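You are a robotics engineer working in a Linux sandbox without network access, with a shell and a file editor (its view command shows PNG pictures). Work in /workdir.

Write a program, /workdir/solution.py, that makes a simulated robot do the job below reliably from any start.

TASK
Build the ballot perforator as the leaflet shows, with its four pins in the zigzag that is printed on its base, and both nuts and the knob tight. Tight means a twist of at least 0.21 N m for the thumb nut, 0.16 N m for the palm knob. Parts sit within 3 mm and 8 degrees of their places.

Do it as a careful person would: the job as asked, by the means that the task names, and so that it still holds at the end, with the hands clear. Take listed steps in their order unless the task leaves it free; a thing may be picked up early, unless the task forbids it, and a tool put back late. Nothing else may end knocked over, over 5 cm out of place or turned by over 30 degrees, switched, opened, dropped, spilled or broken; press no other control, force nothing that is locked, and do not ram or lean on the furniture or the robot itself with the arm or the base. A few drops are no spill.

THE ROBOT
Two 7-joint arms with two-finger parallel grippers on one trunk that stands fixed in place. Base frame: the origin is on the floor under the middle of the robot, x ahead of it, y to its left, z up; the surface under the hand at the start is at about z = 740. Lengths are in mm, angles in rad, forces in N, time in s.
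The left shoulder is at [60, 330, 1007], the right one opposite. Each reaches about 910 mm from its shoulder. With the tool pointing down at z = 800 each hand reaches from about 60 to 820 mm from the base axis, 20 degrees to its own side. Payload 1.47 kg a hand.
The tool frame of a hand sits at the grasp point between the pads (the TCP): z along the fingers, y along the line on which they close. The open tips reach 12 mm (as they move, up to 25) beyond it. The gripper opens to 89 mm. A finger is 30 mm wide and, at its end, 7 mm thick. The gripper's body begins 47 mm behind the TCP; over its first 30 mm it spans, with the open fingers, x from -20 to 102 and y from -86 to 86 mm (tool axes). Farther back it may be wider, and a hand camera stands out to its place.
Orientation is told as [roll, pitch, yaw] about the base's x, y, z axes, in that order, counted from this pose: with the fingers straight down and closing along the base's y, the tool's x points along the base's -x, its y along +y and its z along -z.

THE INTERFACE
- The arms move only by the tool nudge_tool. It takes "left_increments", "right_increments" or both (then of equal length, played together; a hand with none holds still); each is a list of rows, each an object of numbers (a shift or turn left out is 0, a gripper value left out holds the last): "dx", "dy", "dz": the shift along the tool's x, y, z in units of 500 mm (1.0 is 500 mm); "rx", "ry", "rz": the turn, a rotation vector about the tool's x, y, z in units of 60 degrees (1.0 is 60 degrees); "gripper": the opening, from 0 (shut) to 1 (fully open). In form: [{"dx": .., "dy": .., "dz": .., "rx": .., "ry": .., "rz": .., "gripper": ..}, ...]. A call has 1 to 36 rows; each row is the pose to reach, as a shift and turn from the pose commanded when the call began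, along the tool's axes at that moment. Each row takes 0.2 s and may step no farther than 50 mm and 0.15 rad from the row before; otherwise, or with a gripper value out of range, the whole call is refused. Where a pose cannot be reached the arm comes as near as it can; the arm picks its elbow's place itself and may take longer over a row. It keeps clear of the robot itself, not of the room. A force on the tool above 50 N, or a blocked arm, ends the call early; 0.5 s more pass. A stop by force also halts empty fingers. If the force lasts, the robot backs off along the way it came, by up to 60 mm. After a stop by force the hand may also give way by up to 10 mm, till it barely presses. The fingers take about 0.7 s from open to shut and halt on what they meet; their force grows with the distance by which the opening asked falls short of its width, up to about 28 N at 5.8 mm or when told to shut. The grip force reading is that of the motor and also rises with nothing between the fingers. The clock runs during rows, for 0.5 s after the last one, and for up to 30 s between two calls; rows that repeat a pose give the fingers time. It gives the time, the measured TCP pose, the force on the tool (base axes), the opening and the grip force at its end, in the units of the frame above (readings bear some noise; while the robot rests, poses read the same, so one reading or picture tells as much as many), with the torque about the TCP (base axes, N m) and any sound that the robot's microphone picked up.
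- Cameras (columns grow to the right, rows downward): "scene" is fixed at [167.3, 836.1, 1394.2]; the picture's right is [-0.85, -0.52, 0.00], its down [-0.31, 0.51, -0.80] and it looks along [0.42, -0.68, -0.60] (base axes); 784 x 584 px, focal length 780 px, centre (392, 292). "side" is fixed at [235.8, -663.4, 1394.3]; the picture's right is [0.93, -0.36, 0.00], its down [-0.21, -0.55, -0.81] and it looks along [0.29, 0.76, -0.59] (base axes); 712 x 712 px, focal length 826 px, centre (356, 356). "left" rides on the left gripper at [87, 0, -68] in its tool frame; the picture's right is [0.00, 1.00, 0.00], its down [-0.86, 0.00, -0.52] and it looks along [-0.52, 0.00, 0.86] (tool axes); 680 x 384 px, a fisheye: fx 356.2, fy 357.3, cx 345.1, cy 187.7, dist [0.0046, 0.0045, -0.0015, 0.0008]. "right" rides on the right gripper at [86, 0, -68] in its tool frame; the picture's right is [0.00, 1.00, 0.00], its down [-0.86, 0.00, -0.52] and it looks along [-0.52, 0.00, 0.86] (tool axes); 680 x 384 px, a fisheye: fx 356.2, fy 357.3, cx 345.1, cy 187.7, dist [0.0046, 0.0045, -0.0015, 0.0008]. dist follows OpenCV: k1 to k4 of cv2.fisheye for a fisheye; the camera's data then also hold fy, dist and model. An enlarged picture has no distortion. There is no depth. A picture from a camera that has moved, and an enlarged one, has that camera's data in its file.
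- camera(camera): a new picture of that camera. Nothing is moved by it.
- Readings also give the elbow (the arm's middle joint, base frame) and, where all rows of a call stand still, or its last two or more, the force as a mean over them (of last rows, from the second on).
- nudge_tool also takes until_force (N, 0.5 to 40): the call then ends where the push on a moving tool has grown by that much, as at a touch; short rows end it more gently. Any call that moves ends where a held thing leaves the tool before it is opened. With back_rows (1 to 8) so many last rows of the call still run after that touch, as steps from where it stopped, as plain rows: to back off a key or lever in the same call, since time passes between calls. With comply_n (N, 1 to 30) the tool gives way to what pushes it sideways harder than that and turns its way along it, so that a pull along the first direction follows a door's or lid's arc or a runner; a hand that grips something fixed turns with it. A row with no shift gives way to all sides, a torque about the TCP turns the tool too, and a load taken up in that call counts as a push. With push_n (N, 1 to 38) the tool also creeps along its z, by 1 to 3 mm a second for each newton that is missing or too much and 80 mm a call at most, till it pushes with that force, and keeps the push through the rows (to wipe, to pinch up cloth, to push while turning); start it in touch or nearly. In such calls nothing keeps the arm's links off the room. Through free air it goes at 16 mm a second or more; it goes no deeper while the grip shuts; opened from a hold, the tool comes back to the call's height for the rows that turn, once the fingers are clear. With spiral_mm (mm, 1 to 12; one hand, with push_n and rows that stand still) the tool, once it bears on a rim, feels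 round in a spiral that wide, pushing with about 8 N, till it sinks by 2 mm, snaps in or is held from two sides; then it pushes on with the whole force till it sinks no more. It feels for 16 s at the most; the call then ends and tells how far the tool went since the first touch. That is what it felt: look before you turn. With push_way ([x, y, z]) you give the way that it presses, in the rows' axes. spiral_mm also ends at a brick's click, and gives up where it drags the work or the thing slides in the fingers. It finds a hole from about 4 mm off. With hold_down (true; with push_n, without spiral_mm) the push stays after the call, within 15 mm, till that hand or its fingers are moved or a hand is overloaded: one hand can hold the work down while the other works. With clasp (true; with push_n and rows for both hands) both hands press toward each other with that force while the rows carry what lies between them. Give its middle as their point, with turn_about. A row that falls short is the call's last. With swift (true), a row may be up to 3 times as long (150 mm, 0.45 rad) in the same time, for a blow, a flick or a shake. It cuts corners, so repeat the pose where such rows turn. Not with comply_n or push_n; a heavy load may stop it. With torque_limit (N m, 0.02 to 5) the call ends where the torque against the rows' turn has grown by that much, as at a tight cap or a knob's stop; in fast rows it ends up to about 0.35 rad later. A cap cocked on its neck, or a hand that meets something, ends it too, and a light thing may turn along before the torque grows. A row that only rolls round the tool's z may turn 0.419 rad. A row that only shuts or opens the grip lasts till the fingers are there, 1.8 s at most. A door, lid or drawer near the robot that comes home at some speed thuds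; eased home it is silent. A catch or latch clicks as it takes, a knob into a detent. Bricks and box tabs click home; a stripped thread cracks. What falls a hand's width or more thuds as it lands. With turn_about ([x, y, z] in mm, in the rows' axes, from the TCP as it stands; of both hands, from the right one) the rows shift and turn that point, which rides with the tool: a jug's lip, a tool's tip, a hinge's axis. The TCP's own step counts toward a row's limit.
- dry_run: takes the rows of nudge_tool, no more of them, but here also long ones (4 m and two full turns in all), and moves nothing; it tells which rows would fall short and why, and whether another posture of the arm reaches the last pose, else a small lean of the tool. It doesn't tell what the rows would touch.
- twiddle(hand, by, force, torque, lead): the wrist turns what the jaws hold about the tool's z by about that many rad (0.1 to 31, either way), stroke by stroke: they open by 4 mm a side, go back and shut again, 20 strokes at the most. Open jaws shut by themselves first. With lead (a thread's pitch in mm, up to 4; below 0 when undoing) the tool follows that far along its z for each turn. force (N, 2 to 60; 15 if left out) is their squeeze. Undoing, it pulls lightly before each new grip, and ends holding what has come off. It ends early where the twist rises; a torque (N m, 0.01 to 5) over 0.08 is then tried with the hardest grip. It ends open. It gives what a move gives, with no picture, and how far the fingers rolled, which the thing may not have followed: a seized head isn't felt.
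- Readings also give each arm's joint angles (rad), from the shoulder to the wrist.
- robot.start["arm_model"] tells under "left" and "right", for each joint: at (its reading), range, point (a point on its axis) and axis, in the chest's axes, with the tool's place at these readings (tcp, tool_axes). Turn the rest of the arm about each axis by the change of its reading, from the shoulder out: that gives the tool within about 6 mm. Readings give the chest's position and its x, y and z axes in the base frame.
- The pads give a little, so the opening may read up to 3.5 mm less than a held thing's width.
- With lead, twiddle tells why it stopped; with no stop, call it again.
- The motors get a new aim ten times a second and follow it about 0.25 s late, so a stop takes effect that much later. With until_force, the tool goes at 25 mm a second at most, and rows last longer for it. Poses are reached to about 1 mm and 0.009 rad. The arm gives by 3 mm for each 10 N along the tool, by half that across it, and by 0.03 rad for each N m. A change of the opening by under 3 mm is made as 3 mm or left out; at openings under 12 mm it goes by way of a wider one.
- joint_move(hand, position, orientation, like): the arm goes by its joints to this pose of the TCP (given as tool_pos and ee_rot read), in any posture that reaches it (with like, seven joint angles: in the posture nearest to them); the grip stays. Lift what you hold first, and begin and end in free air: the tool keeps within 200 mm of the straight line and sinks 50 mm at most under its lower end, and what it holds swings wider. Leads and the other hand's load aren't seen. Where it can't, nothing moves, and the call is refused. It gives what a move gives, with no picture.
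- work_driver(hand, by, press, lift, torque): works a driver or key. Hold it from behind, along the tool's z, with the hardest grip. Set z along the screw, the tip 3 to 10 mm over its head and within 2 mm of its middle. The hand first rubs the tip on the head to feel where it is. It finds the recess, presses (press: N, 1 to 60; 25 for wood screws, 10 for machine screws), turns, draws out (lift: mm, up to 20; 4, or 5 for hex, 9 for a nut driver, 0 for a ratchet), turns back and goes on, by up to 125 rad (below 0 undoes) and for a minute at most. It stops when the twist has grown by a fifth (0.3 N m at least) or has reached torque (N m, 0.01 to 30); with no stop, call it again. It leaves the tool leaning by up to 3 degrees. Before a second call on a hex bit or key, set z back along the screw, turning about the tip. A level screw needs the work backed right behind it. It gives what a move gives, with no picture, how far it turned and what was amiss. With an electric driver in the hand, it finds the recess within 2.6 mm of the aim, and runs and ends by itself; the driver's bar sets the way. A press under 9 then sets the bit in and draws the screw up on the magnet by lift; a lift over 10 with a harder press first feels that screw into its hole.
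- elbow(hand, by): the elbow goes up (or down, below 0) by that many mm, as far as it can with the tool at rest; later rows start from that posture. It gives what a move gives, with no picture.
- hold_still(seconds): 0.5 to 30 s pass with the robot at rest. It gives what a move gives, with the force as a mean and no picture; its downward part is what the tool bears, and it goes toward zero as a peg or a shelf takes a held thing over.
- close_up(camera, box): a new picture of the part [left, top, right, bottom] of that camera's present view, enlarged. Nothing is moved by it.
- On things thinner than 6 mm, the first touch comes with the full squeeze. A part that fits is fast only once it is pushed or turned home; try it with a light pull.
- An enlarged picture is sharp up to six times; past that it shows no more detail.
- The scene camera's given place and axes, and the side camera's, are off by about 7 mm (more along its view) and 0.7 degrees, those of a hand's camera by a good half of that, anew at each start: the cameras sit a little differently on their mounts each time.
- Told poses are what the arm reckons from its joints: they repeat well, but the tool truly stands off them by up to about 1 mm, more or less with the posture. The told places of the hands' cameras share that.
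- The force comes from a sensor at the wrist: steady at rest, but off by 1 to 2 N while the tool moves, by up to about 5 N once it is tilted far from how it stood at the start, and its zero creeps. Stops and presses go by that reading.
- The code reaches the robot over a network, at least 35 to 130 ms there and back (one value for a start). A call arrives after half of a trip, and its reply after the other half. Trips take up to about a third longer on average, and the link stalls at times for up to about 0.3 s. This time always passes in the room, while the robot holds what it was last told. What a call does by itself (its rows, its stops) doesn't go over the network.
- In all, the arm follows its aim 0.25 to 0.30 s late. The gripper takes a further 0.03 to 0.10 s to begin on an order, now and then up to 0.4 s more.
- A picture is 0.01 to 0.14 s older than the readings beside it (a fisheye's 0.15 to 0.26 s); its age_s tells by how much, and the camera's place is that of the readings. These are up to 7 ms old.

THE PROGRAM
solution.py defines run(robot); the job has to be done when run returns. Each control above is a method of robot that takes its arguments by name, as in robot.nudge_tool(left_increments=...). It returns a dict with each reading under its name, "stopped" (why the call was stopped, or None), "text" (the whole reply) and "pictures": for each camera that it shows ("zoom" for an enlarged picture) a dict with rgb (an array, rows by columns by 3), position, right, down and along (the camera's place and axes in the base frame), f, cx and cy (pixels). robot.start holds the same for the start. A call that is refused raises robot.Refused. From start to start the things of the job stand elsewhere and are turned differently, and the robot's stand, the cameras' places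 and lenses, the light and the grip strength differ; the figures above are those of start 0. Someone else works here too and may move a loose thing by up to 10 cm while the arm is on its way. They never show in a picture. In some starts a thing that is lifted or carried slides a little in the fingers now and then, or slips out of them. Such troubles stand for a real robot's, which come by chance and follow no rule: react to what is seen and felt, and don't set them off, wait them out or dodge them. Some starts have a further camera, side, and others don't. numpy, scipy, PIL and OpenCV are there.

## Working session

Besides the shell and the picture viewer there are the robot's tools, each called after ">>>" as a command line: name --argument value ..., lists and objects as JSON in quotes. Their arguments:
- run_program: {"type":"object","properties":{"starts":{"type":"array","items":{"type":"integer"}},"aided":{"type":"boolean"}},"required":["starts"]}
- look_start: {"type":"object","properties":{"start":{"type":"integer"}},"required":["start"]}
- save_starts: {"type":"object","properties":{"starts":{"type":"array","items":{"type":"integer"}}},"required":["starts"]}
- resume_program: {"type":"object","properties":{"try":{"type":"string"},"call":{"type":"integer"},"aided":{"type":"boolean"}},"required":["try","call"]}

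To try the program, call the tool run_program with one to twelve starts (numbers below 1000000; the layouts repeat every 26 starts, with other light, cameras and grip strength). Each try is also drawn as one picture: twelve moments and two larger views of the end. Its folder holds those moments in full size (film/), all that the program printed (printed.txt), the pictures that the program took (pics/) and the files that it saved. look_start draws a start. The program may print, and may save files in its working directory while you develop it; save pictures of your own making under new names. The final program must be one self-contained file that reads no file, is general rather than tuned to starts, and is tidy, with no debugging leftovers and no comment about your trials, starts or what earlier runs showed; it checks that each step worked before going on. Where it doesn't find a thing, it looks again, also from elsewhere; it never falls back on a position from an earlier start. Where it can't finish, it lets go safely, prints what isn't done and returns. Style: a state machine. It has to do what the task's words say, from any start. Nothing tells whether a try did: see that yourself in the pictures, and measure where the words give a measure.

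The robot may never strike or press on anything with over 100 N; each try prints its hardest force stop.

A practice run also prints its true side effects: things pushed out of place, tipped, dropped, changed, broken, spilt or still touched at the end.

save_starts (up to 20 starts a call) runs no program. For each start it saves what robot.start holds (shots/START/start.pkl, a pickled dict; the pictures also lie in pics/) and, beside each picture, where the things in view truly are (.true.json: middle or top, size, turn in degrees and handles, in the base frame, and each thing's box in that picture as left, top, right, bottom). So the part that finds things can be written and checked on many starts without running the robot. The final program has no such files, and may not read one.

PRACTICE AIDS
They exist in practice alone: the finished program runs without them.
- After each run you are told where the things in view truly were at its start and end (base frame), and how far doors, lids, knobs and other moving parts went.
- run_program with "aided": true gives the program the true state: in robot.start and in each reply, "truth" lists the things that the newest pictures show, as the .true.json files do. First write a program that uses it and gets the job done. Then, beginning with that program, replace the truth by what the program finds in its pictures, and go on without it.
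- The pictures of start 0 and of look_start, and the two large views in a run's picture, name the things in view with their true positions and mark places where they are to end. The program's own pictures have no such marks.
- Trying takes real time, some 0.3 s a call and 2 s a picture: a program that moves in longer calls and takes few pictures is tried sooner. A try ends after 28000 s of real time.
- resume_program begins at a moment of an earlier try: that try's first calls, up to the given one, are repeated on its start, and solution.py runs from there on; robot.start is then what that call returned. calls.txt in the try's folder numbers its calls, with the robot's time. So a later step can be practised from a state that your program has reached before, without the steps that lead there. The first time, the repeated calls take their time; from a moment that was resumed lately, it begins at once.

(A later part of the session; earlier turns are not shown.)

```bash
cd /workdir && cat src/70_job.py
```

```text
# ---------------------------------------------------------------------------------------------- the job

KIT = {LEAFLET: 1, BASE: 1, GUIDE: 1, CARRIER: 1, PRESS: 1, DIE: 1, BLOCK: 1, REST: 2, KNOB: 1, NUT: 2, SLEEVE: 2, PIN: 4}
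SURVEY = {"left": ((430, 540), (600, 540), (770, 540), (760, 340), (600, 340), (430, 340), (430, 140), (600, 140), (750, 140)),
          "right": ((430, -270), (600, -270), (780, -270), (770, -60), (600, -60), (430, -60))}
PATIENCE = 12  # setbacks and detours that one part may take
THREAD_FOOT = 86.0  # where the posts widen below their thread
THREAD_PITCH = 1.25


@dataclass(eq=False)
class Seat:
    """Where a part belongs, in the base's frame, and how far above that it meets its post or hole."""
    kind: Kind
    at: tuple
    lead_in: float


def leaflet_order(zigzag):
    def on_posts(kind, height, places=(0,)):
        return [Seat(kind, (x, 0, height), POST_TOP - height) for x in places]

    both = (-POST_X, POST_X)
    return (on_posts(DIE, 20) + on_posts(GUIDE, 28) + on_posts(SLEEVE, 38, both) + on_posts(CARRIER, 58)
            + [Seat(PIN, (x, y, 72), 34) for x, y in zigzag]
            + on_posts(PRESS, 78) + on_posts(NUT, 88, both) + [Seat(KNOB, (0, 0, 88), 11)])


def assembly(filled):
    """The base with the plates that are on it, as one kind of thing."""
    plates = [Box(*(seat.at + np.array([seat.kind.solids[0].hull.min(0), seat.kind.solids[0].hull.max(0)])))
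              for seat in filled if seat.kind in PLATES]
    return Kind(BASE.name, BASE.colour, BASE.solids + plates, BASE.marks)


class Job:
    """The state machine: each state is a method that does one step, checks it and returns the next state."""

    def __init__(self, robot):
        self.link = Link(robot)
        self.hands = [Hand(self.link, side) for side in HANDS]
        self.hand = self.hands[0]
        self.things, self.base = [], None  # what stands on the table, apart from the parts that are fitted
        self.views = []  # the newest pictures of the whole table
        self.open_seats, self.filled = [], []
        self.slack = []  # the filled seats whose nuts have yet to be tightened
        self.part = self.seat = None  # the part in hand, and its seat from when it is over that
        self.take = self.leave = None  # the ways to take it and to leave it
        self.target, self.drop = None, 0.0  # its pose at its goal, and from how far above that it is let go
        self.idle = 0.0  # the torque reading with no twist
        self.attempts = self.detours = self.gripped_at = 0

    def run(self):
        state = self.survey
        while state and self.attempts <= PATIENCE:
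            try:
                state = state()
            except Setback as setback:
                print(f"Setback: {setback}.")
                self.attempts += 1
                state = self.recover
        self.finish()

    # ------------------------------------------------------------------ helpers

    def seated(self, seat):
        return Thing(seat.kind, self.base.pose @ pose(seat.at))

    def around(self, *left_out):
        return [thing for thing in self.things if thing not in left_out] + [
            self.seated(seat) for seat in self.filled if seat not in left_out]

    def ground(self, *left_out):
        return Ground(self.around(*left_out))

    def missing(self, kind):
        return KIT[kind] - sum(thing.kind is kind for thing in self.around())

    def use(self, hand):
        """Makes a hand the working one, with the other out of its way."""
        for other in self.hands:
            if other is not hand:
                other.park(self.ground())
        self.hand = hand

    def go(self, reach, tool=None, opening=None):
        self.use(reach.hand)
        if opening is not None:
            self.hand.grip(opening)
        self.hand.travel(self.ground(), reach.tool if tool is None else tool, reach.joints)

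    def sweep(self):
        """Takes pictures of the whole table, from a little elsewhere at each attempt."""
        shift = 35 * min(self.attempts, 1) * turn(Z, 2.4 * self.attempts) @ X
        self.views = []
        for hand in self.hands:
            self.use(hand)
            for x, y in SURVEY[hand.side]:
                hand.travel(self.ground(), hand.facing(np.array([x, y, TABLE]) + shift, np.pi, rad(31), 350))
                hand.grip(hand.OPEN)
                self.views.append(hand.look())

    def walk_round(self, hands, thing, sides, border):
        """Pictures of a thing, all with one camera, from several sides: bearing, lean and distance."""
        views = []
        for bearing, lean, distance in sides:
            self.go(viewpoint([self.hand] if views else hands, self.ground(), thing, distance, bearing, lean), opening=Hand.OPEN)
            views.append(self.hand.look(thing, border))
        return views

    def examine(self, part):
        """Looks closely at where a part may lie in any attitude, and takes note of it if it does."""
        sides = [(bearing, 0.0, 160 + 0.6 * part.kind.size) for bearing in (3.1, 1.6, 4.7)]
        part.pose, quality = orient(part, self.walk_round(self.hands, part, sides, 30), self.around())
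        print('HUNT', part.kind.name, '%.2f' % quality, part.middle, 'tilt %.0f' % np.degrees(angle_between(part.pose[:3, 2], Z)))
        if quality > SURE + 0.05:
            self.things.append(part)

    def goals(self, part):
        """Where a part may go: to its seat, or to the table for a better grip; one that is upside down, first on its side."""
        kind, ground, detour = part.kind, self.ground(part), 4.0 + 6 * self.detours
        seats = [seat for seat in self.open_seats if seat.kind is kind]
        poses = np.concatenate([raised(self.seated(seat).pose, drop) @ spins(kind) for drop in kind.drops for seat in seats])
        goals = [Goal(poses, 0.08 * np.repeat(kind.drops, len(poses) // len(kind.drops)), seats[0].lead_in + 30, True),
                 table_goal(ground, kind, spin(Y, kind.tilt), detour)]
        if kind.round and part.pose[2, 2] < -0.5:
            goals += [table_goal(ground, kind, spin(Y, rad(tilt)), detour + cost) for tilt, cost in ((72, 12), (84, 17))]
        return goals + [table_goal(ground, kind, part.pose, detour + 35)]

    def let_go(self, rise):
        hand = self.hand
        self.part = hand.held
        hand.grip(hand.load.kind.width + RELEASE)
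        hand.load = None
        self.things.append(self.part)
        hand.go_on(raised(hand.aim, rise))

    def release_thread(self, rise):
        hand = self.hand
        self.part = hand.held
        hand.grip(self.part.kind.width + RELEASE)
        hand.load = None
        hand.aim = raised(hand.aim, hand.pose[2, 3] - hand.aim[2, 3])
        hand.go_on(raised(hand.aim, rise))

    def withdraw(self):
        """Takes the hand out from among things. A part that is already on its post or in its hole is left there."""
        hand = self.hand
        if not hand.holding:
            hand.load = None
        elif self.seat and self.height(hand.held) < self.seat.lead_in - 3:
            self.let_go(0)
        if not hand.clear(self.ground(), hand.aim, 9):
            hand.slide(raised(hand.aim, 40), 5, until_force=15)

    def lay_down(self):
        hand, tool = self.hand, self.leave.tool
        self.go(self.leave, raised(tool, STANDOFF))
        if not hand.slide(raised(tool, 4), 5, until_force=6):
            hand.slide(raised(tool, -3), 1, until_force=3)
        self.let_go(STANDOFF)

    def feel_load(self):
        """Measures how the part lies in the fingers, in which it may have slid."""
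        hand = self.hand
        view = hand.look(hand.held, 10)
        held, axes = Thing(hand.load.kind, view.tool @ hand.load.pose), view.tool[:3, :3]
        where, quality = fit(held, [view], [], 5, (1.5, 1, 1.5, 1.5, 3, 1.5), axes)
        slid, better = best_fit(fit(Thing(held.kind, spin(axes[:, 1], rad(angle), carry(held.pose, held.kind.waist * Z)) @ held.pose),
                                    [view], [], 14, (5, 1, 5, 4, 7, 2), axes) for angle in (0, -12, 12, -26, 26))
        if better > quality + 0.07:
            where, quality = slid, better
        hand.load.pose = inv(view.tool) @ where
        return quality

    def sight_base(self, kind):
        """Measures where the assembly stands, by the plate that a kind of part goes into or else by the base."""
        seat = next((seat for seat in self.filled if seat.kind is {PIN: CARRIER, KNOB: PRESS}.get(kind)), None)
        anchor = self.seated(seat) if seat else self.base
        others = [*self.around(seat, anchor), self.hand.held]
        where, quality = fit(anchor, [self.hand.look(anchor, 10)], others, 6, (2, 2, 1, 0.15, 0.15, 1))
        if quality < SURE:
            raise Setback("the base is not where it was")
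        self.base.pose = where @ inv(anchor.pose) @ self.base.pose

    def sight_part(self, views):
        """The part that pictures show in or above the seat in hand, and its support."""
        kind, home = self.seat.kind, self.seated(self.seat).pose
        spread = (0.7, 0.7, 4, 1, 2, 0.5)
        where, quality = best_fit(fit(Thing(kind, raised(home, height)), views, self.around(self.seat), 8, spread, home[:3, :3])
                                  for height in np.arange(0, self.seat.lead_in, 8))
        print('VERIFY', kind.name, '%.2f' % quality, place(inv(home) @ where))
        return Thing(kind, where), quality

    def tool_at(self, height):
        """The tool's pose that has the held part so high over its seat."""
        return self.base.pose @ raised(self.target, height) @ inv(self.hand.load.pose)

    def height(self, part):
        """How high a part is over the seat in hand."""
        return carry(inv(self.seated(self.seat).pose), part.middle)[2] - part.kind.middle[2]

    def feel_through(self, level):
        """Lowers the held part a little below a level; where it bears on a rim, shifts it about till it sinks."""
        hand, target = self.hand, self.target
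        if hand.slide(self.tool_at(level + 2), 3, rest=3, until_force=6):
            return False
        free = hand.force[2]
        for shift in np.vstack([np.zeros(3), *(circle(0, radius, 0.9)[:, :3] for radius in (0.8, 1.5, 2.2))]):
            self.target = pose(shift) @ target
            hand.slide(self.tool_at(level - 3), 1.5, rest=3)
            if hand.force[2] - free < 1.2 and self.height(hand.held) < level - 1.8:
                print('probed', self.seat.kind.name, level, shift[:2], inv(hand.aim)[:3, :3] @ self.base.pose[:3, :3] @ shift)
                return True
        return False

    # ------------------------------------------------------------------ states: knowing the table

    def survey(self):
        self.sweep()
        for hand in self.hands:
            hand.camera.table_hue = table_hue([view for view in self.views if view.camera is hand.camera])
        self.things = find(LEAFLET, self.views, [], 1)
        self.things += find(BASE, self.views, self.things, 1)
        if self.missing(BASE):
            raise Setback("the base is not to be seen")
        self.base = self.things[-1]
        return self.study_base

    def study_base(self):
        close = []
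        for hand in self.hands[::-1]:
            sides = np.array([(1.2, 0.3, 270), (2.6, -0.1, 250), (3.7, 0.55, 290), (5.1, 0.1, 260)]) + (0.5 * self.attempts, 0, 0)
            close += self.walk_round([hand], self.base, sides, 15)
            misses = calibrate(hand.camera, self.base, close[-4:], [])
            print(misses)
            if np.sum(misses < 1) < 3:
                raise Setback("the pictures of the base do not agree")
        zigzag = read_zigzag(self.base, close)
        if zigzag is None:
            raise Setback("the zigzag cannot be read")
        self.open_seats = leaflet_order(zigzag)
        for kind in KIT:
            self.things += find(kind, self.views, self.things, self.missing(kind))
        return self.hunt

    def search(self):
        """Looks over the whole table again, and forgets what is no longer in its place."""
        self.sweep()
        if presence(self.base, self.views, self.around()) < SURE:
            for base in find(assembly(self.filled), self.views, self.around(self.base, *self.filled), 1):
                self.base.pose = base.pose
        self.things = [thing for thing in self.things
                       if thing.kind in (LEAFLET, BASE) or presence(thing, self.views, self.around()) > SURE]
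        for kind in (LEAFLET, BLOCK, REST):
            self.things += find(kind, self.views, self.around(), self.missing(kind))
        return self.hunt

    def hunt(self):
        """Takes a close look at each spot that has the colour of a missing part."""
        for kind in (kind for kind in KIT if kind.width and self.missing(kind)):
            for where, _ in list(likely_places(kind, self.views, self.around(), self.missing(kind) + 3)):
                if self.missing(kind):
                    self.examine(Thing(kind, where))
        return self.choose

    def recover(self):
        """After a setback: finds out how things stand."""
        self.withdraw()
        if not self.open_seats:
            return self.survey
        if self.hand.load:
            return self.inspect
        return self.check_seat if self.seat else self.search

    # ------------------------------------------------------------------ states: taking a part

    def plan(self, part, hands):
        """The best way to take a part, and its cost with what has to follow."""
        ground = self.ground(part)
        return best_take(ways_to_take(hands, ground, part), ground, part, self.goals(part))

    def choose(self):
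        if not self.open_seats:
            return None
        kind, self.seat = self.open_seats[0].kind, None
        if self.slack and kind is not NUT:
            self.seat, self.part = self.slack[0], self.seated(self.slack[0])
            return self.reach_thread
        plans = [(part, *self.plan(part, self.hands)) for part in self.things if part.kind is kind]
        if not plans:
            raise Setback(f"no {kind.name} is to be seen")
        self.part, self.take, _ = min(plans, key=lambda plan: plan[2])
        return self.approach if self.take else self.shove

    def shove(self):
        """Pushes a part that no grip reaches to a better place."""
        self.attempts += 1
        self.things.remove(self.part)
        self.examine(self.part)
        if self.part not in self.things or self.plan(self.part, self.hands)[0]:
            return self.choose
        plan = way_to_shove(self.hands, self.ground(self.part), self.part)
        if not plan:
            raise Setback(f"the {self.part.kind.name} is out of reach")
        way, stroke = plan
        print('SHOVE', self.part.kind.name, self.part.middle, way.cost, stroke)
        self.go(way, backed(way.tool, STANDOFF), 0)
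        if not self.hand.slide(way.tool, 3, until_force=4):
            self.hand.slide(pose(stroke) @ way.tool, 4, until_force=15)
        self.hand.move(backed(self.hand.aim, STANDOFF))
        self.things.remove(self.part)
        return self.search

    def approach(self):
        part = self.part
        self.go(self.take, backed(self.take.tool, STANDOFF), part.kind.width + 12)
        view, others = self.hand.look(part, 15), self.around(part)
        rolls = spin(X, rad([0, -7, 7] if part.kind in PLATES else [0]))
        part.pose, quality = best_fit(measure(Thing(part.kind, where), [view], others, 3) for where in part.pose @ rolls)
        if quality < SURE:
            self.things.remove(part)
            raise Setback(f"the {part.kind.name} is not where it was")
        take, _ = self.plan(part, [self.hand])
        step, self.take = inv(self.take.tool) @ (take or self.take).tool, take
        if take and norm(place(step)) < 25 and norm(rotvec(step)) < 0.3:
            return self.pick
        self.attempts += 0.25
        return self.approach if take else self.choose

    def pick(self):
        hand, part, tool = self.hand, self.part, self.take.tool
        hand.grip(self.take.opening)
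        hand.move(backed(tool, 40))
        if hand.slide(backed(tool, 4), 5, until_force=6):
            hand.move(backed(tool, STANDOFF))
            self.things.remove(part)
            raise Setback(f"something is in the way to the {part.kind.name}")
        hand.slide(tool, 1, until_force=4)
        hand.grip(0)
        hand.load = Thing(part.kind, inv(hand.pose) @ part.pose)
        self.things.remove(part)
        if not hand.holding:
            hand.load = None
            hand.grip(self.take.opening)
            hand.move(backed(tool, STANDOFF))
            raise Setback(f"the grip has missed the {part.kind.name}")
        hand.move(raised(hand.aim, 35), 12)
        self.gripped_at = self.attempts
        return self.inspect

    def inspect(self):
        """Sees how the part is held, and decides where it goes; after two setbacks with one grip, to the table."""
        quality, self.seat = self.feel_load(), None
        hand, goals = self.hand, self.goals(self.hand.held)
        if quality < SURE - 0.1 or self.attempts >= self.gripped_at + 2:
            goals = goals[1:]
        ways = [(way, goal) for goal in goals if (way := way_to_leave(hand, self.ground(), hand.load, goal))]
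        if not ways:
            raise Setback(f"there is no place for the {hand.load.kind.name}")
        self.leave, goal = min(ways, key=lambda pair: pair[0].cost - 2.5 * pair[1].fitting)
        self.target = goal.poses[self.leave.index]
        return self.align if goal.fitting else self.set_down

    def set_down(self):
        """Lays the part on the table. One that may topple is looked at again, and after trouble the whole table is."""
        troubled = self.attempts >= self.gripped_at + 2
        self.lay_down()
        self.detours += 1
        self.attempts += 1
        kind = self.part.kind
        self.part.pose = pose((*carry(self.target, kind.middle)[:2], TABLE)) @ kind.lying(self.target)
        if self.target[2, 3] > self.part.pose[2, 3] + 1 or abs(self.target[2, 2] - np.cos(kind.tilt)) > 0.02:
            self.things.remove(self.part)
            self.examine(self.part)
        return self.search if troubled else self.choose

    # ------------------------------------------------------------------ states: fitting a part

    def align(self):
        hand, kind = self.hand, self.hand.load.kind
        target = inv(self.base.pose) @ self.target
        seat = min((seat for seat in self.open_seats if seat.kind is kind), key=lambda seat: norm(place(target) - seat.at))
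        self.drop = target[2, 3] - seat.at[2]
        self.target = raised(target, -self.drop)
        hover, sides = self.tool_at(seat.lead_in + 30), []
        if kind in PLATES:  # a plate hides the base, so that is looked at from one side
            tools = pose(np.array([[-100.0], [100], [-75], [75]]) * self.base.pose[:3, 1]) @ hover
            sides = reaches(hand, self.ground(), tools, np.where(hand.clear(self.ground(), tools, 11), (0, 1, 1, 2), np.inf))
        self.go(*sides[:1] or (self.leave, hover))
        self.sight_base(kind)
        self.go(self.leave, self.tool_at(seat.lead_in + 15))
        self.seat = seat
        self.feel_load()
        self.idle = hand.torque(hand.held.middle)
        return self.insert

    def insert(self):
        hand, seat = self.hand, self.seat
        levels = {PIN: [seat.lead_in - 1.5], NUT: [seat.lead_in - 1], KNOB: [seat.lead_in]}
        if not all(map(self.feel_through, levels.get(seat.kind, [seat.lead_in - 1, THREAD_FOOT - seat.at[2]]))):
            hand.slide(self.tool_at(seat.lead_in + 15), 5)
            raise Setback(f"the {seat.kind.name} does not go in")
        if seat.kind in TIGHT:
            hand.slide(self.tool_at(4), 1.0, until_force=3)
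            print('entered', self.height(hand.held))
            return self.screw
        if not hand.slide(self.tool_at(self.drop + 2), 4.0, until_force=5):
            hand.slide(self.tool_at(self.drop), 1.0, until_force=4)
        self.let_go(seat.lead_in + 30)
        return self.verify

    def verify(self):
        """Looks from where the hand is whether the part has reached its seat."""
        self.things.remove(self.part)
        part, quality = self.sight_part([self.hand.look(self.seated(self.seat), 30)])
        if quality > SURE + 0.1 and self.height(part) < 2.5:
            return self.done
        self.things.append(self.part)
        return self.check_seat

    def check_seat(self):
        """Looks from several sides whether the part is in its seat, has stuck above it or is gone."""
        seat = self.seat
        views = self.walk_round(self.hands, self.seated(seat), [(bearing, 0.2, 210) for bearing in (3.1, 1.6, 4.7)], 50)
        self.things = [thing for thing in self.things if thing is not self.part]
        self.part, quality = self.sight_part(views)
        if quality < SURE:
            self.seat = None
            self.attempts += 1
            return self.search
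        if seat.kind in TIGHT:
            return self.reach_thread
        if self.height(self.part) < 2.5:
            return self.done
        self.things.append(self.part)
        return self.press_home

    def press_home(self):
        """Presses lightly on a part that has stuck above its seat; on a plate, at its higher end."""
        part = self.part
        along = np.sign(part.pose[2, 0]) * np.array([38, 30, 22]) if part.kind in PLATES else [0]
        way = way_to_press(self.hands, self.ground(), carry(part.pose, grid(along, [0], [part.kind.solids[0].hull[:, 2].max()])))
        if not way:
            raise Setback(f"the {part.kind.name} has stuck out of reach")
        above = raised(way.tool, 60)
        self.go(way, above, 0)
        for shift in (0 * X, X, -X, Y, -Y):
            if not self.hand.slide(pose(1.5 * shift) @ raised(way.tool, -4 - self.height(part)), 1.5, until_force=5):
                break
        self.hand.move(above)
        self.hand.grip(60)
        self.attempts += 1
        return self.check_seat

    # ------------------------------------------------------------------ states: screwing

    def reach_thread(self):
        """Brings the open hand over a nut or the knob that is on its thread."""
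        way = way_to_turn(self.hands, self.ground(self.seat), self.part)
        if not way:
            raise Setback(f"the {self.part.kind.name} is out of reach")
        self.go(way, raised(way.tool, 35), self.part.kind.width + RELEASE)
        return self.regrip

    def regrip(self):
        """Winds the open hand back, and takes the nut or knob again, square and centred."""
        hand, part, kind = self.hand, self.part, self.part.kind
        views = [hand.look(part, 12)]
        tool = upright_grip(part, heading(-hand.aim[:3, 0]))
        hand.wind(part.middle, -free_turn(hand, self.ground(self.seat), tool, part.middle, -1))
        views.append(hand.look(part, 12))
        part.pose, quality = fit(Thing(kind, pose(place(part.pose))), views, self.around(self.seat), 6, (1.5, 1.5, 3, 1, 1, 0))
        print('seen %.2f' % quality, place(inv(self.seated(self.seat).pose) @ part.pose))
        if quality < SURE or hand.slide(upright_grip(part, heading(-hand.aim[:3, 0])), 3, until_force=6):
            hand.move(raised(hand.aim, 40))
            raise Setback(f"the {kind.name} is not where it was")
        self.idle = hand.torque(part.middle)
        hand.grip(0)
        hand.load = Thing(kind, inv(hand.aim) @ part.pose)
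        hand.check_load()
        return self.screw

    def screw(self):
        """One stroke. One nut alone would tip the press plate, so the first is only run down till it touches."""
        hand, seat, kind = self.hand, self.seat, self.seat.kind
        part = Thing(kind, hand.aim @ hand.load.pose)
        angle = free_turn(hand, self.ground(seat), hand.aim, part.middle, 1)
        to_seat = max(self.height(part), 0.02) * 2 * np.pi / THREAD_PITCH
        snug = to_seat < angle and any(other.kind is kind and other is not seat for other in self.open_seats)
        stopped = hand.wind(part.middle, to_seat if snug else angle, push_n=3, torque_limit=0.8 * TIGHT[kind])
        print('twist %.2f' % (hand.torque(part.middle) - self.idle), 'angle %.1f' % angle, 'height %.1f' % self.height(hand.held))
        hand.check_load()
        self.attempts += 0.1 + angle / 40
        if stopped and not snug:
            return self.tighten
        self.release_thread(40 * snug)
        return self.done if snug else self.regrip

    def tighten(self):
        """Turns on in small steps till the twist has been well over the mark several times."""
        hand, seat, centre = self.hand, self.seat, self.hand.held.middle
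        twists = [0.0]
        for _ in np.arange(0, min(free_turn(hand, self.ground(seat), hand.aim, centre, 1) + 0.3, 2.2), 0.06):
            hand.wind(centre, 0.06, 0.021)
            twists.append(hand.torque(centre) - self.idle)
            if sum(twist > 1.25 * TIGHT[seat.kind] for twist in twists) > 5 or twists[-1] > 2.5 * TIGHT[seat.kind]:
                print('TIGHT', *['%.2f' % twist for twist in twists[1:]], 'height %.1f' % self.height(hand.held))
                return self.check_thread
            if len(twists) > 8 and max(twists) < 0.5 * TIGHT[seat.kind]:
                break
        print('twists', *['%.2f' % twist for twist in twists[1:]])
        self.release_thread(0)
        return self.regrip

    def check_thread(self):
        """A part that is tight above its seat has bound, and is wound back."""
        hand, seat, centre = self.hand, self.seat, self.hand.held.middle
        bound = self.height(hand.held) > 2.5
        if bound:
            hand.wind(centre, -free_turn(hand, self.ground(seat), hand.aim, centre, -1))
        self.release_thread(40)
        if bound:
            raise Setback(f"the {seat.kind.name} binds above its seat")
        return self.done

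    # ------------------------------------------------------------------ states: ending

    def done(self):
        """Ticks off a seat. Once both nuts are on, each of them is tightened once more."""
        seat, self.seat, self.attempts, self.detours = self.seat, None, 0, 0
        if seat in self.slack:
            self.slack.remove(seat)
        else:
            print(f"Fitted: {seat.kind.name}.")
            self.open_seats.remove(seat)
            self.filled.append(seat)
            self.slack += [seat] if seat.kind is NUT else []
        return self.choose

    def empty_hand(self):
        hand = self.hand
        self.withdraw()
        if hand.load:
            goal = table_goal(self.ground(), hand.load.kind, hand.held.pose, 0)
            self.leave = way_to_leave(hand, self.ground(), hand.load, goal)
            if self.leave:
                self.lay_down()
            else:
                hand.slide(raised(hand.aim, TABLE - hand.held.middle[2]), 5, until_force=4)
                self.let_go(STANDOFF)

    def finish(self):
        """Lets go safely, takes the hands clear and tells what is not done."""
        for step in [self.empty_hand] + [functools.partial(hand.park, self.ground()) for hand in self.hands]:
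            try:
                step()
            except Setback as setback:
                print(f"Setback: {setback}.")
        undone = [f"{seat.kind.name} not tightened" for seat in self.slack] + [f"{seat.kind.name} not fitted" for seat in self.open_seats]
        if undone or not self.filled:
            print(f"Not done: {', '.join(undone) or 'nothing is fitted'}.")
        else:
            print("The perforator is built, with both nuts and the knob tight.")


def run(robot):
    Job(robot).run()
```

```bash
cd /workdir && cat src/55_hand.py src/60_plan.py
```

```text
# ---------------------------------------------------------------------------------------------- the hands

class Setback(Exception):
    """A step did not work as planned."""


class Refusal(Setback):
    """The robot would not make a move."""


class Link:
    """Calls the robot and keeps its newest readings."""

    def __init__(self, robot):
        self.robot, self.readings = robot, robot.start

    def call(self, name, **arguments):
        try:
            reply = getattr(self.robot, name)(**arguments)
        except self.robot.Refused as refusal:
            raise Refusal(f"{name} was refused: {refusal}") from None
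        if "left_tool_pos" in reply:
            self.readings = reply
        return reply


def camera_pose(picture):
    axes = Rotation.from_matrix(np.c_[picture["right"], picture["down"], picture["along"]])
    return pose(picture["position"], axes.as_matrix())


def between(start, end, count):
    """Poses on the straight way from one pose to another, without the first."""
    step = inv(start) @ end
    return np.array([start @ twist(np.r_[place(step), rotvec(step)] * (k + 1) / count) for k in range(count)])


def backed(tool, distance):
    return tool @ pose(-distance * Z)


class Hand:
    """One arm with its gripper and its camera."""

    OPEN = 89.0
    SKY = TABLE + 145  # above this, a hand is clear of everything but the leaflet

    def __init__(self, link, side):
        self.link, self.side, start = link, side, link.robot.start
        self.arm = Kinematics(start["arm_model"][side], pose(start["chest position"], np.array(start["chest axes"]).T))
        self.lens = start["pictures"][side]
        told = inv(self.pose) @ camera_pose(self.lens)
        self.camera = Camera(told, told)
        outward = np.sign(self.arm.shoulder[1])
        self.parked = pose((270, 530 * outward, 1060), turn(Z, np.pi) @ DOWN)
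        self.aim = self.pose  # the pose last commanded, which the measured one scatters about
        self.load = None  # the thing in the fingers, with its pose in the tool frame

    def reading(self, name):
        return np.array(self.link.readings[f"{self.side}_{name}"], float)

    @property
    def pose(self):
        return pose(self.reading("tool_pos"), Rotation.from_euler("xyz", self.reading("ee_rot")).as_matrix() @ DOWN)

    @property
    def joints(self):
        return self.reading("joint angles")

    @property
    def opening(self):
        return float(self.reading("grip_width"))

    @property
    def force(self):
        return self.reading("wrist_force")

    @property
    def held(self):
        return Thing(self.load.kind, self.pose @ self.load.pose)

    @property
    def holding(self):
        return self.load is not None and abs(self.opening - self.load.kind.width) < 4 and self.reading("grasp_force") > 8

    def check_load(self):
        if self.load and not self.holding:
            raise Setback(f"the {self.load.kind.name} is not in the fingers")

    def play(self, rows, **options):
        return self.link.call("nudge_tool", **{f"{self.side}_increments": rows}, **options)["stopped"]

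    def glide(self, whole, count, rest, **options):
        """Plays a shift and turn in so many even rows, and some more at rest."""
        rows = np.minimum(np.arange(1, count + rest + 1) / count, 1)[:, None] * whole / np.repeat([500, rad(60)], 3)
        return self.play([dict(zip(("dx", "dy", "dz", "rx", "ry", "rz"), row)) for row in rows.tolist()], **options)

    def grip(self, opening):
        if opening == 0 or abs(opening - self.opening) > 2:
            self.play([{"gripper": float(min(opening / self.OPEN, 1.0))}])

    def slide(self, target, pace=35.0, rest=0, **options):
        """Moves straight toward a pose, by so many mm a row, and rests for some rows; tells whether it was stopped."""
        start, step = self.aim, inv(self.aim) @ target
        whole = np.r_[place(step), rotvec(step)]
        count = int(min(max(norm(whole[:3]) / pace, norm(whole[3:]) / 0.13), 35 - rest)) + 1
        stopped = self.glide(whole, count, rest, **options)
        self.aim = target
        if stopped:
            got = place(inv(start) @ self.pose) @ whole[:3] / (whole[:3] @ whole[:3] + 1e-9)
            self.aim = start @ twist(np.clip(got, 0, 1) * whole) if "line" in stopped else self.pose
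        self.check_load()
        return bool(stopped)

    def move(self, target, pace=35.0, rest=0):
        """Moves straight to a pose through free air."""
        for _ in range(2):
            if self.slide(target, pace, rest):
                raise Setback(f"the {self.side} arm was stopped on its way")
            if norm(place(self.pose) - place(target)) < 3:
                return
            self.aim = self.pose
        raise Setback(f"the {self.side} arm falls short of a pose")

    def wind(self, centre, angle, pace=0.145, rest=0, **options):
        """Turns the hand clockwise, seen from above, about the upright through a point; tells whether it was stopped."""
        local = inv(self.aim)
        stopped = self.glide(np.r_[0, 0, 0, -angle * local[:3, 2]], int(abs(angle) / pace) + 1, rest,
                             turn_about=carry(local, centre).tolist(), **options)
        self.aim = self.pose if stopped else spin(Z, -angle, centre) @ self.aim
        return bool(stopped)

    def torque(self, centre):
        """The torque on the hand about the upright through a point."""
        return (self.reading("torque") + np.cross(place(self.pose) - centre, self.force) / 1000)[2]

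    def clear(self, ground, tools, margin):
        load = carry(self.load.pose, self.load.kind.skin) if self.load else np.zeros((0, 3))
        return ground.clears_hand(tools, self.opening, load, margin)

    def aloft(self, ground, tool, joints):
        """The nearest pose over a tool pose from which the arm may swing freely, and its posture."""
        inward = unit((self.arm.shoulder - place(tool)) * (1, 1, 0))
        shifts = grid((0, 40, 80, 130, 200), np.arange(0, 241, 20))
        tools = pose(shifts @ np.array([inward, Z])) @ tool
        postures, costs = self.arm.postures(tools, joints, 0.5)
        costs = costs + norm(shifts * (1.5, 1)) / 40 + 50 * ~self.clear(ground, tools, 25)
        costs = costs + 20 * ~self.clear(Ground([]), raised(tools, TABLE - self.SKY), 1)
        for k in np.argsort(costs)[:np.isfinite(costs).sum()]:
            if self.clear(ground, between(tool, tools[k], 8), 3).all() and ground.arm_room(self.arm, postures[[k]]) > 0:
                return tools[k], postures[k]
        raise Setback(f"the {self.side} hand has no free way up")

    def joint_move(self, joints):
        """Goes to a posture, in stretches that are short enough for the tool to keep near a straight line."""
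        tools = self.arm.forward(np.linspace(self.joints, joints, 11))[0]
        stray = place(tools) - np.linspace(place(tools[0]), place(tools[-1]), 11)
        stretches = int(np.sqrt(max(norm(stray).max() / 110, -stray[:, 2].min() / 25))) + 1
        for left, posture in zip(range(stretches)[::-1], np.linspace(self.joints, joints, stretches + 1)[1:]):
            tool = self.arm.forward(posture)[0]
            angles = Rotation.from_matrix(tool[:3, :3] @ DOWN).as_euler("xyz")
            try:
                stopped = self.link.call("joint_move", hand=self.side, position=place(tool).tolist(),
                                         orientation=angles.tolist(), like=posture.tolist())["stopped"]
            except Refusal:
                if left:
                    continue
                self.arm.shunned.append(posture)
                raise
            self.aim = self.pose if stopped else tool
            self.check_load()
            if stopped:
                raise Setback(f"the {self.side} arm was stopped on its way")

    def swing(self, ground, joints):
        """Goes by the joints to a posture aloft, with the arm raised meanwhile if the direct way is not free."""
        for shoulder, elbow in sorted(grid((0, -0.2, -0.45, -0.8), (0, -0.3, 0.3, -0.7)), key=norm):
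            stops = np.linspace(self.joints, joints, 7)[[0, 1, 5, 6]]
            stops[1:3] += (0, shoulder, 0, elbow, 0, 0, 0)
            postures = np.concatenate([np.linspace(a, b, n)[1:] for a, b, n in zip(stops, stops[1:], (6, 17, 6))])[:-1]
            if (np.all((postures > self.arm.limits[:, 0]) & (postures < self.arm.limits[:, 1]))
                    and ground.arm_room(self.arm, postures).min() > 0
                    and self.clear(ground, self.arm.forward(postures)[0], 15).all()):
                for stop in stops[1:] if shoulder or elbow else [joints]:
                    self.joint_move(stop)
                return
        raise Setback(f"the {self.side} arm has no free way across")

    def travel(self, ground, target, joints=None):
        """Brings the hand to a pose in free air: straight if that is short and free, else up, across and down."""
        postures, costs = self.arm.postures(target[None], *((self.joints, 0.02) if joints is None else (joints, 0.5)))
        if np.isinf(costs[0]):
            raise Setback(f"the {self.side} arm cannot reach a pose")
        way = between(self.pose, target, 12)
        if not (np.abs(postures[0] - self.joints).max() < 0.7 and self.clear(ground, way, 5).all()):
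            posture = self.aloft(ground, target, postures[0])[1]
            self.go_on(self.aloft(ground, self.aim, self.joints)[0])
            self.swing(ground, posture)
        self.go_on(target)

    def go_on(self, target):
        step = inv(self.aim) @ target
        if norm(place(step)) > 1 or norm(rotvec(step)) > 0.01:
            self.move(target)

    def park(self, ground):
        if norm(place(self.pose) - place(self.parked)) > 20:
            self.travel(ground, self.parked)

    def look(self, thing=None, border=8.0):
        """An enlarged picture of a thing with a border of so many mm, or of the middle of the camera's view."""
        box = [148, 0, 532, 384]
        if thing:
            local = carry(inv(self.pose @ self.camera.mount) @ thing.pose, thing.kind.hull)
            pixels = ((self.lens["cx"], self.lens["cy"])
                      + self.lens["f"] * angle_between(local, Z)[:, None] * unit(local[:, :2])).clip(0, (680, 384))
            half = np.clip(np.ptp(pixels, axis=0).max() / 2 + border * self.lens["f"] / norm(local).min(), 48, 192)
            middle = ((pixels.min(0) + pixels.max(0)) / 2).clip(half, (680 - half, 384 - half))
            box = np.rint([*(middle - half), *(middle + half)]).astype(int).tolist()
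        time.sleep(0.5)  # a picture is older than its readings, so the arm has to be at rest for a while
        picture = self.link.call("close_up", camera=self.side, box=box)["pictures"]["zoom"]
        opening = self.load.kind.width if self.load else self.opening
        return View(picture, self.camera, camera_pose(picture) @ inv(self.camera.told), opening)

    def facing(self, point, bearing, lean, distance):
        """Tool poses from which the camera has a point in the middle of its view."""
        rotation = turn(Z, bearing) @ turn(Y, lean) @ DOWN
        return pose(point - rotation @ carry(self.camera.mount, distance * Z), rotation)


# ---------------------------------------------------------------------------------------------- planning

STANDOFF = 55.0  # how far before a grip the hand takes its last look
RELEASE = 9.0  # by how much the fingers open to let go


@dataclass
class Reach:
    """A hand's pose for taking or leaving a thing."""
    hand: Hand
    tool: np.ndarray
    joints: np.ndarray
    cost: float
    index: int  # of the candidate that it was chosen from
    opening: float = 0.0


@dataclass
class Goal:
    """Poses at which a load may be let go, what each costs, and from how far above it is brought there."""
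    poses: np.ndarray
    costs: np.ndarray
    rise: float
    fitting: bool = False  # on the base, not on the table


def grip_frames(thing):
    """Frames at a thing's waist, y along a line on which the fingers can close and z downward, and their costs."""
    kind, axes = thing.kind, thing.pose[:3, :3]
    waist = carry(thing.pose, kind.waist * Z)
    if kind.round:
        level = np.cross(axes[:, 2], Z if abs(axes[2, 2]) < 0.99 else X)
        closing = turn(axes[:, 2], rad(np.arange(0, 360, 15 if abs(axes[2, 2]) > 0.7 else 7.5))) @ unit(level)
        closing = closing[np.abs(closing[:, 2]) < 0.4]
        down = unit(closing * closing[:, 2:] - Z)
        return pose(waist, np.stack([np.cross(closing, down), closing, down], -1)), 4 * np.abs(closing[:, 2])
    along, roll, half = grid((0, -10, 10, -22, 22, -36, 36), rad([0, -7, 7, -14, 14]), (0, np.pi)).T
    frames = pose(waist + along[:, None] * axes[:, 0], axes @ turn(X, roll) @ turn(Z, half) @ DOWN)
    return frames, (along / 16) ** 2 + 14 * np.abs(roll)


def grips(thing):
    """Tool poses that grip a thing, a cost for how weakly each one holds it, and how far each one leans."""
    kind, (frames, frame_costs) = thing.kind, grip_frames(thing)
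    toppled = kind.round and not kind.tilt and abs(thing.pose[2, 2]) < 0.7
    depths = kind.width * np.array([0.43, 0.33, 0.23]) if toppled else kind.depths
    pitch, side, depth = grid(rad(np.arange(-40, 65, 8)), (0, -6, 6, -11.5, 11.5), depths).T
    bite = (depth - (15.5 + side * np.sign(pitch)) * np.abs(np.sin(pitch))) / np.cos(pitch)
    offsets = pose(rotation=turn(Y, pitch)) @ pose(np.c_[-side, 0 * side, bite - tip_reach(kind.width)])
    costs = 1.2 * np.abs(pitch) + 0.04 * np.abs(side) + 0.35 * np.maximum(depths[0] - np.minimum(bite, depth), 0)
    askew = kind.width / 2 * np.abs(frames[:, :3, 1] @ thing.pose[:3, 2])  # how much higher one of the fingers ends
    firm = bite - askew[:, None] > (2.0 if kind is PIN else 1.2 if kind.round else 3.3 - kind.waist)
    return (frames[:, None] @ offsets)[firm], (frame_costs[:, None] + costs)[firm], np.broadcast_to(pitch, firm.shape)[firm]


def reaches(hand, ground, tools, costs, also=()):
    """The cheaper candidates that an arm can take up, the cheapest first; `also` lists poses passed on the way."""
    order = np.flatnonzero(np.isfinite(costs) & (norm(carry(tools, -240 * Z) - hand.arm.shoulder) < 770))
    order, found = order[np.argsort(costs[order])], []
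    for chosen in np.array_split(order, len(order) // 60 + 1):
        postures, strain = hand.arm.postures(tools[chosen], hand.joints, 0.02)
        room = ground.arm_room(hand.arm, postures)
        total = costs[chosen] + 0.6 * strain + 0.04 * np.maximum(50 - room, 0)
        fine = np.isfinite(strain) & (room > 0)
        chosen, postures, total = chosen[fine], postures[fine], total[fine]
        for passed in also:
            total += 0.4 / len(also) * hand.arm.postures(passed[chosen], postures, 1.0)[1]
        found += [Reach(hand, tools[k], q, cost, k) for k, q, cost in zip(chosen, postures, total) if cost < np.inf]
        if len(found) > 30:
            break
    return sorted(found, key=lambda reach: reach.cost)


def ways_to_take(hands, ground, thing):
    """Ways to grip a thing where it lies, the cheapest first."""
    tools, costs, leans = grips(thing)
    wide, narrow = thing.kind.width + 12, thing.kind.width + 6
    options = np.array([ground.crowding(tools, wide), ground.crowding(tools, narrow) + 0.7])
    costs = costs + options.min(0)
    free = np.isfinite(costs)
    costs[free] += 0.3 * ground.crowding(backed(tools[free], STANDOFF), wide) + 0.3 * ground.crowding(tools[free], thing.kind.width)
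    passed = [backed(tools, STANDOFF), raised(tools, 35)]
    ways = [way for hand in hands for lean in np.unique(leans)
            for way in reaches(hand, ground, tools, np.where(leans == lean, costs, np.inf), passed)]
    for way in ways:
        way.opening = (wide, narrow)[options[:, way.index].argmin()]
    return sorted(ways, key=lambda way: way.cost)


def spins(kind):
    """The turns about its own z that leave a thing the same."""
    return spin(Z, rad(np.arange(0, 360, 15 if kind.round else 180)))


def hold_cost(load):
    """What it costs to fit a part that is held so: screws need the tool's axis, a pin's tip has to be in view."""
    axis = load.pose[:3, 2]
    if load.kind in TIGHT:
        return 0.0 if angle_between(axis, -Z) < rad(7) and abs(carry(load.pose, load.kind.waist * Z)[0]) < 5 else np.inf
    return 1.5 if load.kind is PIN and axis[0] < -0.2 else 0.0


def way_to_leave(hand, ground, load, goal):
    """The cheapest way to bring a load to a goal, or None."""
    tools, costs = goal.poses @ inv(load.pose), goal.costs + (hold_cost(load) if goal.fitting else 0.0)
    costs[(tools[:, 2, 2] > 0.02) | (np.abs(tools[:, 2, 1]) > 0.45)] = np.inf
    costs[costs < np.inf] += ground.crowding(tools[costs < np.inf], load.kind.width + RELEASE)
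    ways = reaches(hand, ground, tools, costs, [raised(tools, goal.rise)])
    winding = 0.4 * (goal.fitting and load.kind in TIGHT)  # a wrist that is wound back gives a long first stroke
    return min(ways, key=lambda way: way.cost + winding * hand.arm.clockwise * way.joints[6], default=None)


def table_goal(ground, kind, attitude, cost):
    """Free places on the table for a part in some attitude; where the fingers stand out under it, a little higher."""
    attitudes = attitude @ spins(kind) if kind.round and abs(attitude[2, 2]) < 0.99 else [attitude]
    poses = np.concatenate([pose(spot) @ spin(Z, rad(np.arange(0, 360, 20))) @ kind.lying(each)
                            for spot in ground.free_spots(kind.size / 2, 2) for each in attitudes])
    drops, costs = (0, 3, 6, 10), cost + np.repeat([0.0, 1.5], len(poses) // 2)
    return Goal(np.concatenate([raised(poses, drop) for drop in drops]), np.concatenate([costs + 0.7 * drop for drop in drops]), STANDOFF)


def best_take(takes, ground, thing, goals):
    """Of ways to take a thing, the one that is cheapest together with a way to one of the goals, and that cost."""
    best, least = None, np.inf
    for goal in goals:
        known = {}
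        for take in takes:
            if take.cost + goal.costs.min() + 0.3 > least or sum(way is not None for way in known.values()) > 40:
                break
            load = Thing(thing.kind, inv(take.tool) @ thing.pose)
            key = (take.hand, *np.rint(place(load.pose) / 3), *np.rint(20 * load.pose[:3, 2]))
            if key not in known:
                known[key] = way_to_leave(take.hand, ground, load, goal)
            if known[key] and take.cost + known[key].cost < least:
                best, least = take, take.cost + known[key].cost
    return best, least


def touching(points, rotations):
    """Tool poses that have the tips of the shut fingers over points, with their lowest edge at that height."""
    low = np.abs(rotations[:, 2, :2]) @ (15.5, 6.5)
    return backed(pose(points + low[:, None] * Z, rotations), tip_reach(0))


def shoves(hand, ground, thing):
    """Strokes that bring a thing nearer or into the open: where the fingers start, how they move, and what that costs."""
    kind, skin = thing.kind, carry(thing.pose, thing.kind.skin)
    core = thing.middle + (skin - thing.middle) * (0.8, 0.8, 1) + 3 * Z
    for way in turn(Z, heading(thing.pose[:3, 1]) + rad(np.arange(0, 360, 30))) @ X:
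        for length, behind, aside in grid((20, 40, 60, 85), (10, 15, 21, 29, 40), (0, -10, 10)):
            line = thing.middle + aside * np.cross(Z, way)
            met = skin[np.abs((skin - line) @ np.cross(Z, way)) < 15]
            start, landing = line + (np.min((met - line) @ way) - behind) * way, thing.middle + length * way
            stroke = (behind - 6 + length) * way
            start[2] += 1.5 - ground.gap(np.linspace(start, start + stroke, 20), 15)
            remote = max(norm((landing - hand.arm.shoulder)[:2]) - 680, 0) / 15 + max(40 - ground.room(landing[None])[0], 0) / 6
            blocked = ground.gap(core + np.linspace(0.3, 1, 4)[:, None, None] * length * way, 1).min() < 0
            if start[2] < met[:, 2].max() - 2:
                yield start, stroke, remote + 10 * blocked + 0.01 * length + 0.04 * behind + 0.15 * abs(aside)


def way_to_shove(hands, ground, thing):
    """Where to set the shut fingers down beside a thing, and their stroke; None where there is no room."""
    best, crowded = None, Ground([*ground.things, thing])
    lean, roll = grid(rad([0, 14, 23, 32, 42]), rad(np.arange(0, 360, 45))).T
    plans = [(hand, *shove) for hand in hands for shove in shoves(hand, ground, thing)]
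    for hand, start, stroke, cost in sorted(plans, key=lambda plan: plan[3]):
        if best and cost > best[0].cost:
            break
        outward = unit((start - hand.arm.shoulder) * (1, 1, 0))
        tools = touching(start, turn(np.cross(outward, Z), lean) @ turn(Z, heading(stroke) + roll) @ DOWN)
        ends = pose(stroke) @ tools
        costs = cost + lean + 1.5 * np.abs(np.cos(roll)) + crowded.crowding(tools, 0)
        for passed in (pose(stroke / 2) @ tools, ends):
            costs[costs < np.inf] += ground.crowding(passed[costs < np.inf], 0) / 4
        for way in reaches(hand, ground, tools, costs, [backed(tools, STANDOFF), ends])[:1]:
            best = best if best and best[0].cost < way.cost else (way, stroke)
    return best


def way_to_press(hands, ground, points):
    """A pose that has the tips of the shut fingers just over one of some points, the first ones rather, or None."""
    which, bearing, lean = grid(range(len(points)), rad(np.arange(0, 360, 15)), rad([0, 20, 40])).T
    tools = touching(points[which.astype(int)] + 6 * Z, turn(Z, bearing) @ DOWN @ turn(X, lean))
    costs = ground.crowding(tools, 0) + 0.5 * which + 2 * lean
    return min((way for hand in hands for way in reaches(hand, ground, tools, costs)), key=lambda way: way.cost, default=None)


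def upright_grip(part, bearing):
    """The tool poses that hold a nut or the knob from straight above."""
    kind = part.kind
    tips = carry(part.pose, (kind.waist - kind.depths[0] + 1.5) * Z)
    return backed(pose(tips, turn(Z, bearing) @ DOWN), tip_reach(kind.width))


def way_to_turn(hands, ground, part):
    """A pose for going on with a nut or the knob that is on its thread, or None."""
    tools = upright_grip(part, rad(np.arange(0, 360, 15)))
    costs = ground.crowding(tools, part.kind.width + RELEASE)
    ways = [way for hand in hands for way in reaches(hand, ground, tools, costs, [raised(tools, STANDOFF)])]
    return min(ways, key=lambda way: way.cost - 0.1 * way.hand.arm.clockwise * way.joints[6], default=None)


def free_turn(hand, ground, tool, centre, sense):
    """How far the hand can turn from a pose about the upright through a point, clockwise for a sense of 1."""
    step = np.pi / 6  # from one flat of a nut to the next
    room = 2.6 - sense * hand.arm.clockwise * hand.joints[6]
    angles = step * np.arange(1, int(np.clip(room / step, 0, 9)) + 1)
    return step * np.cumprod(np.isfinite(ground.crowding(spin(Z, -sense * angles, centre) @ tool, hand.opening))).sum()


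def viewpoint(hands, ground, thing, distance, bearing=None, lean=0.2):
    """A pose from which a camera sees a thing well, if possible with the tool at a bearing and lean."""
    bearings, leans, distances = grid(rad(np.arange(0, 360, 20)), rad(np.arange(-20, 61, 10)), distance + np.array([0, 50, 110])).T
    costs = 2 * np.abs(leans - lean) + (distances - distance) / 60
    if bearing is not None:
        costs += 2 * np.abs(wrap(bearings - bearing))
    ways = []
    for hand in hands:
        tools = np.array([hand.facing(thing.middle, *row) for row in zip(bearings, leans, distances)])
        sight = np.linspace(thing.middle + 12 * Z, carry(tools, place(hand.camera.mount)), 40, axis=1)
        hidden = Ground([other for other in ground.things if other is not thing]).gap(sight, 3) < 0
        ways += reaches(hand, ground, tools, costs + 3 * hidden + np.where(hand.clear(ground, tools, 19), 0, np.inf))[:1]
    if not ways:
        raise Setback(f"no camera can be brought to the {thing.kind.name}")
    return min(ways, key=lambda way: way.cost)
```

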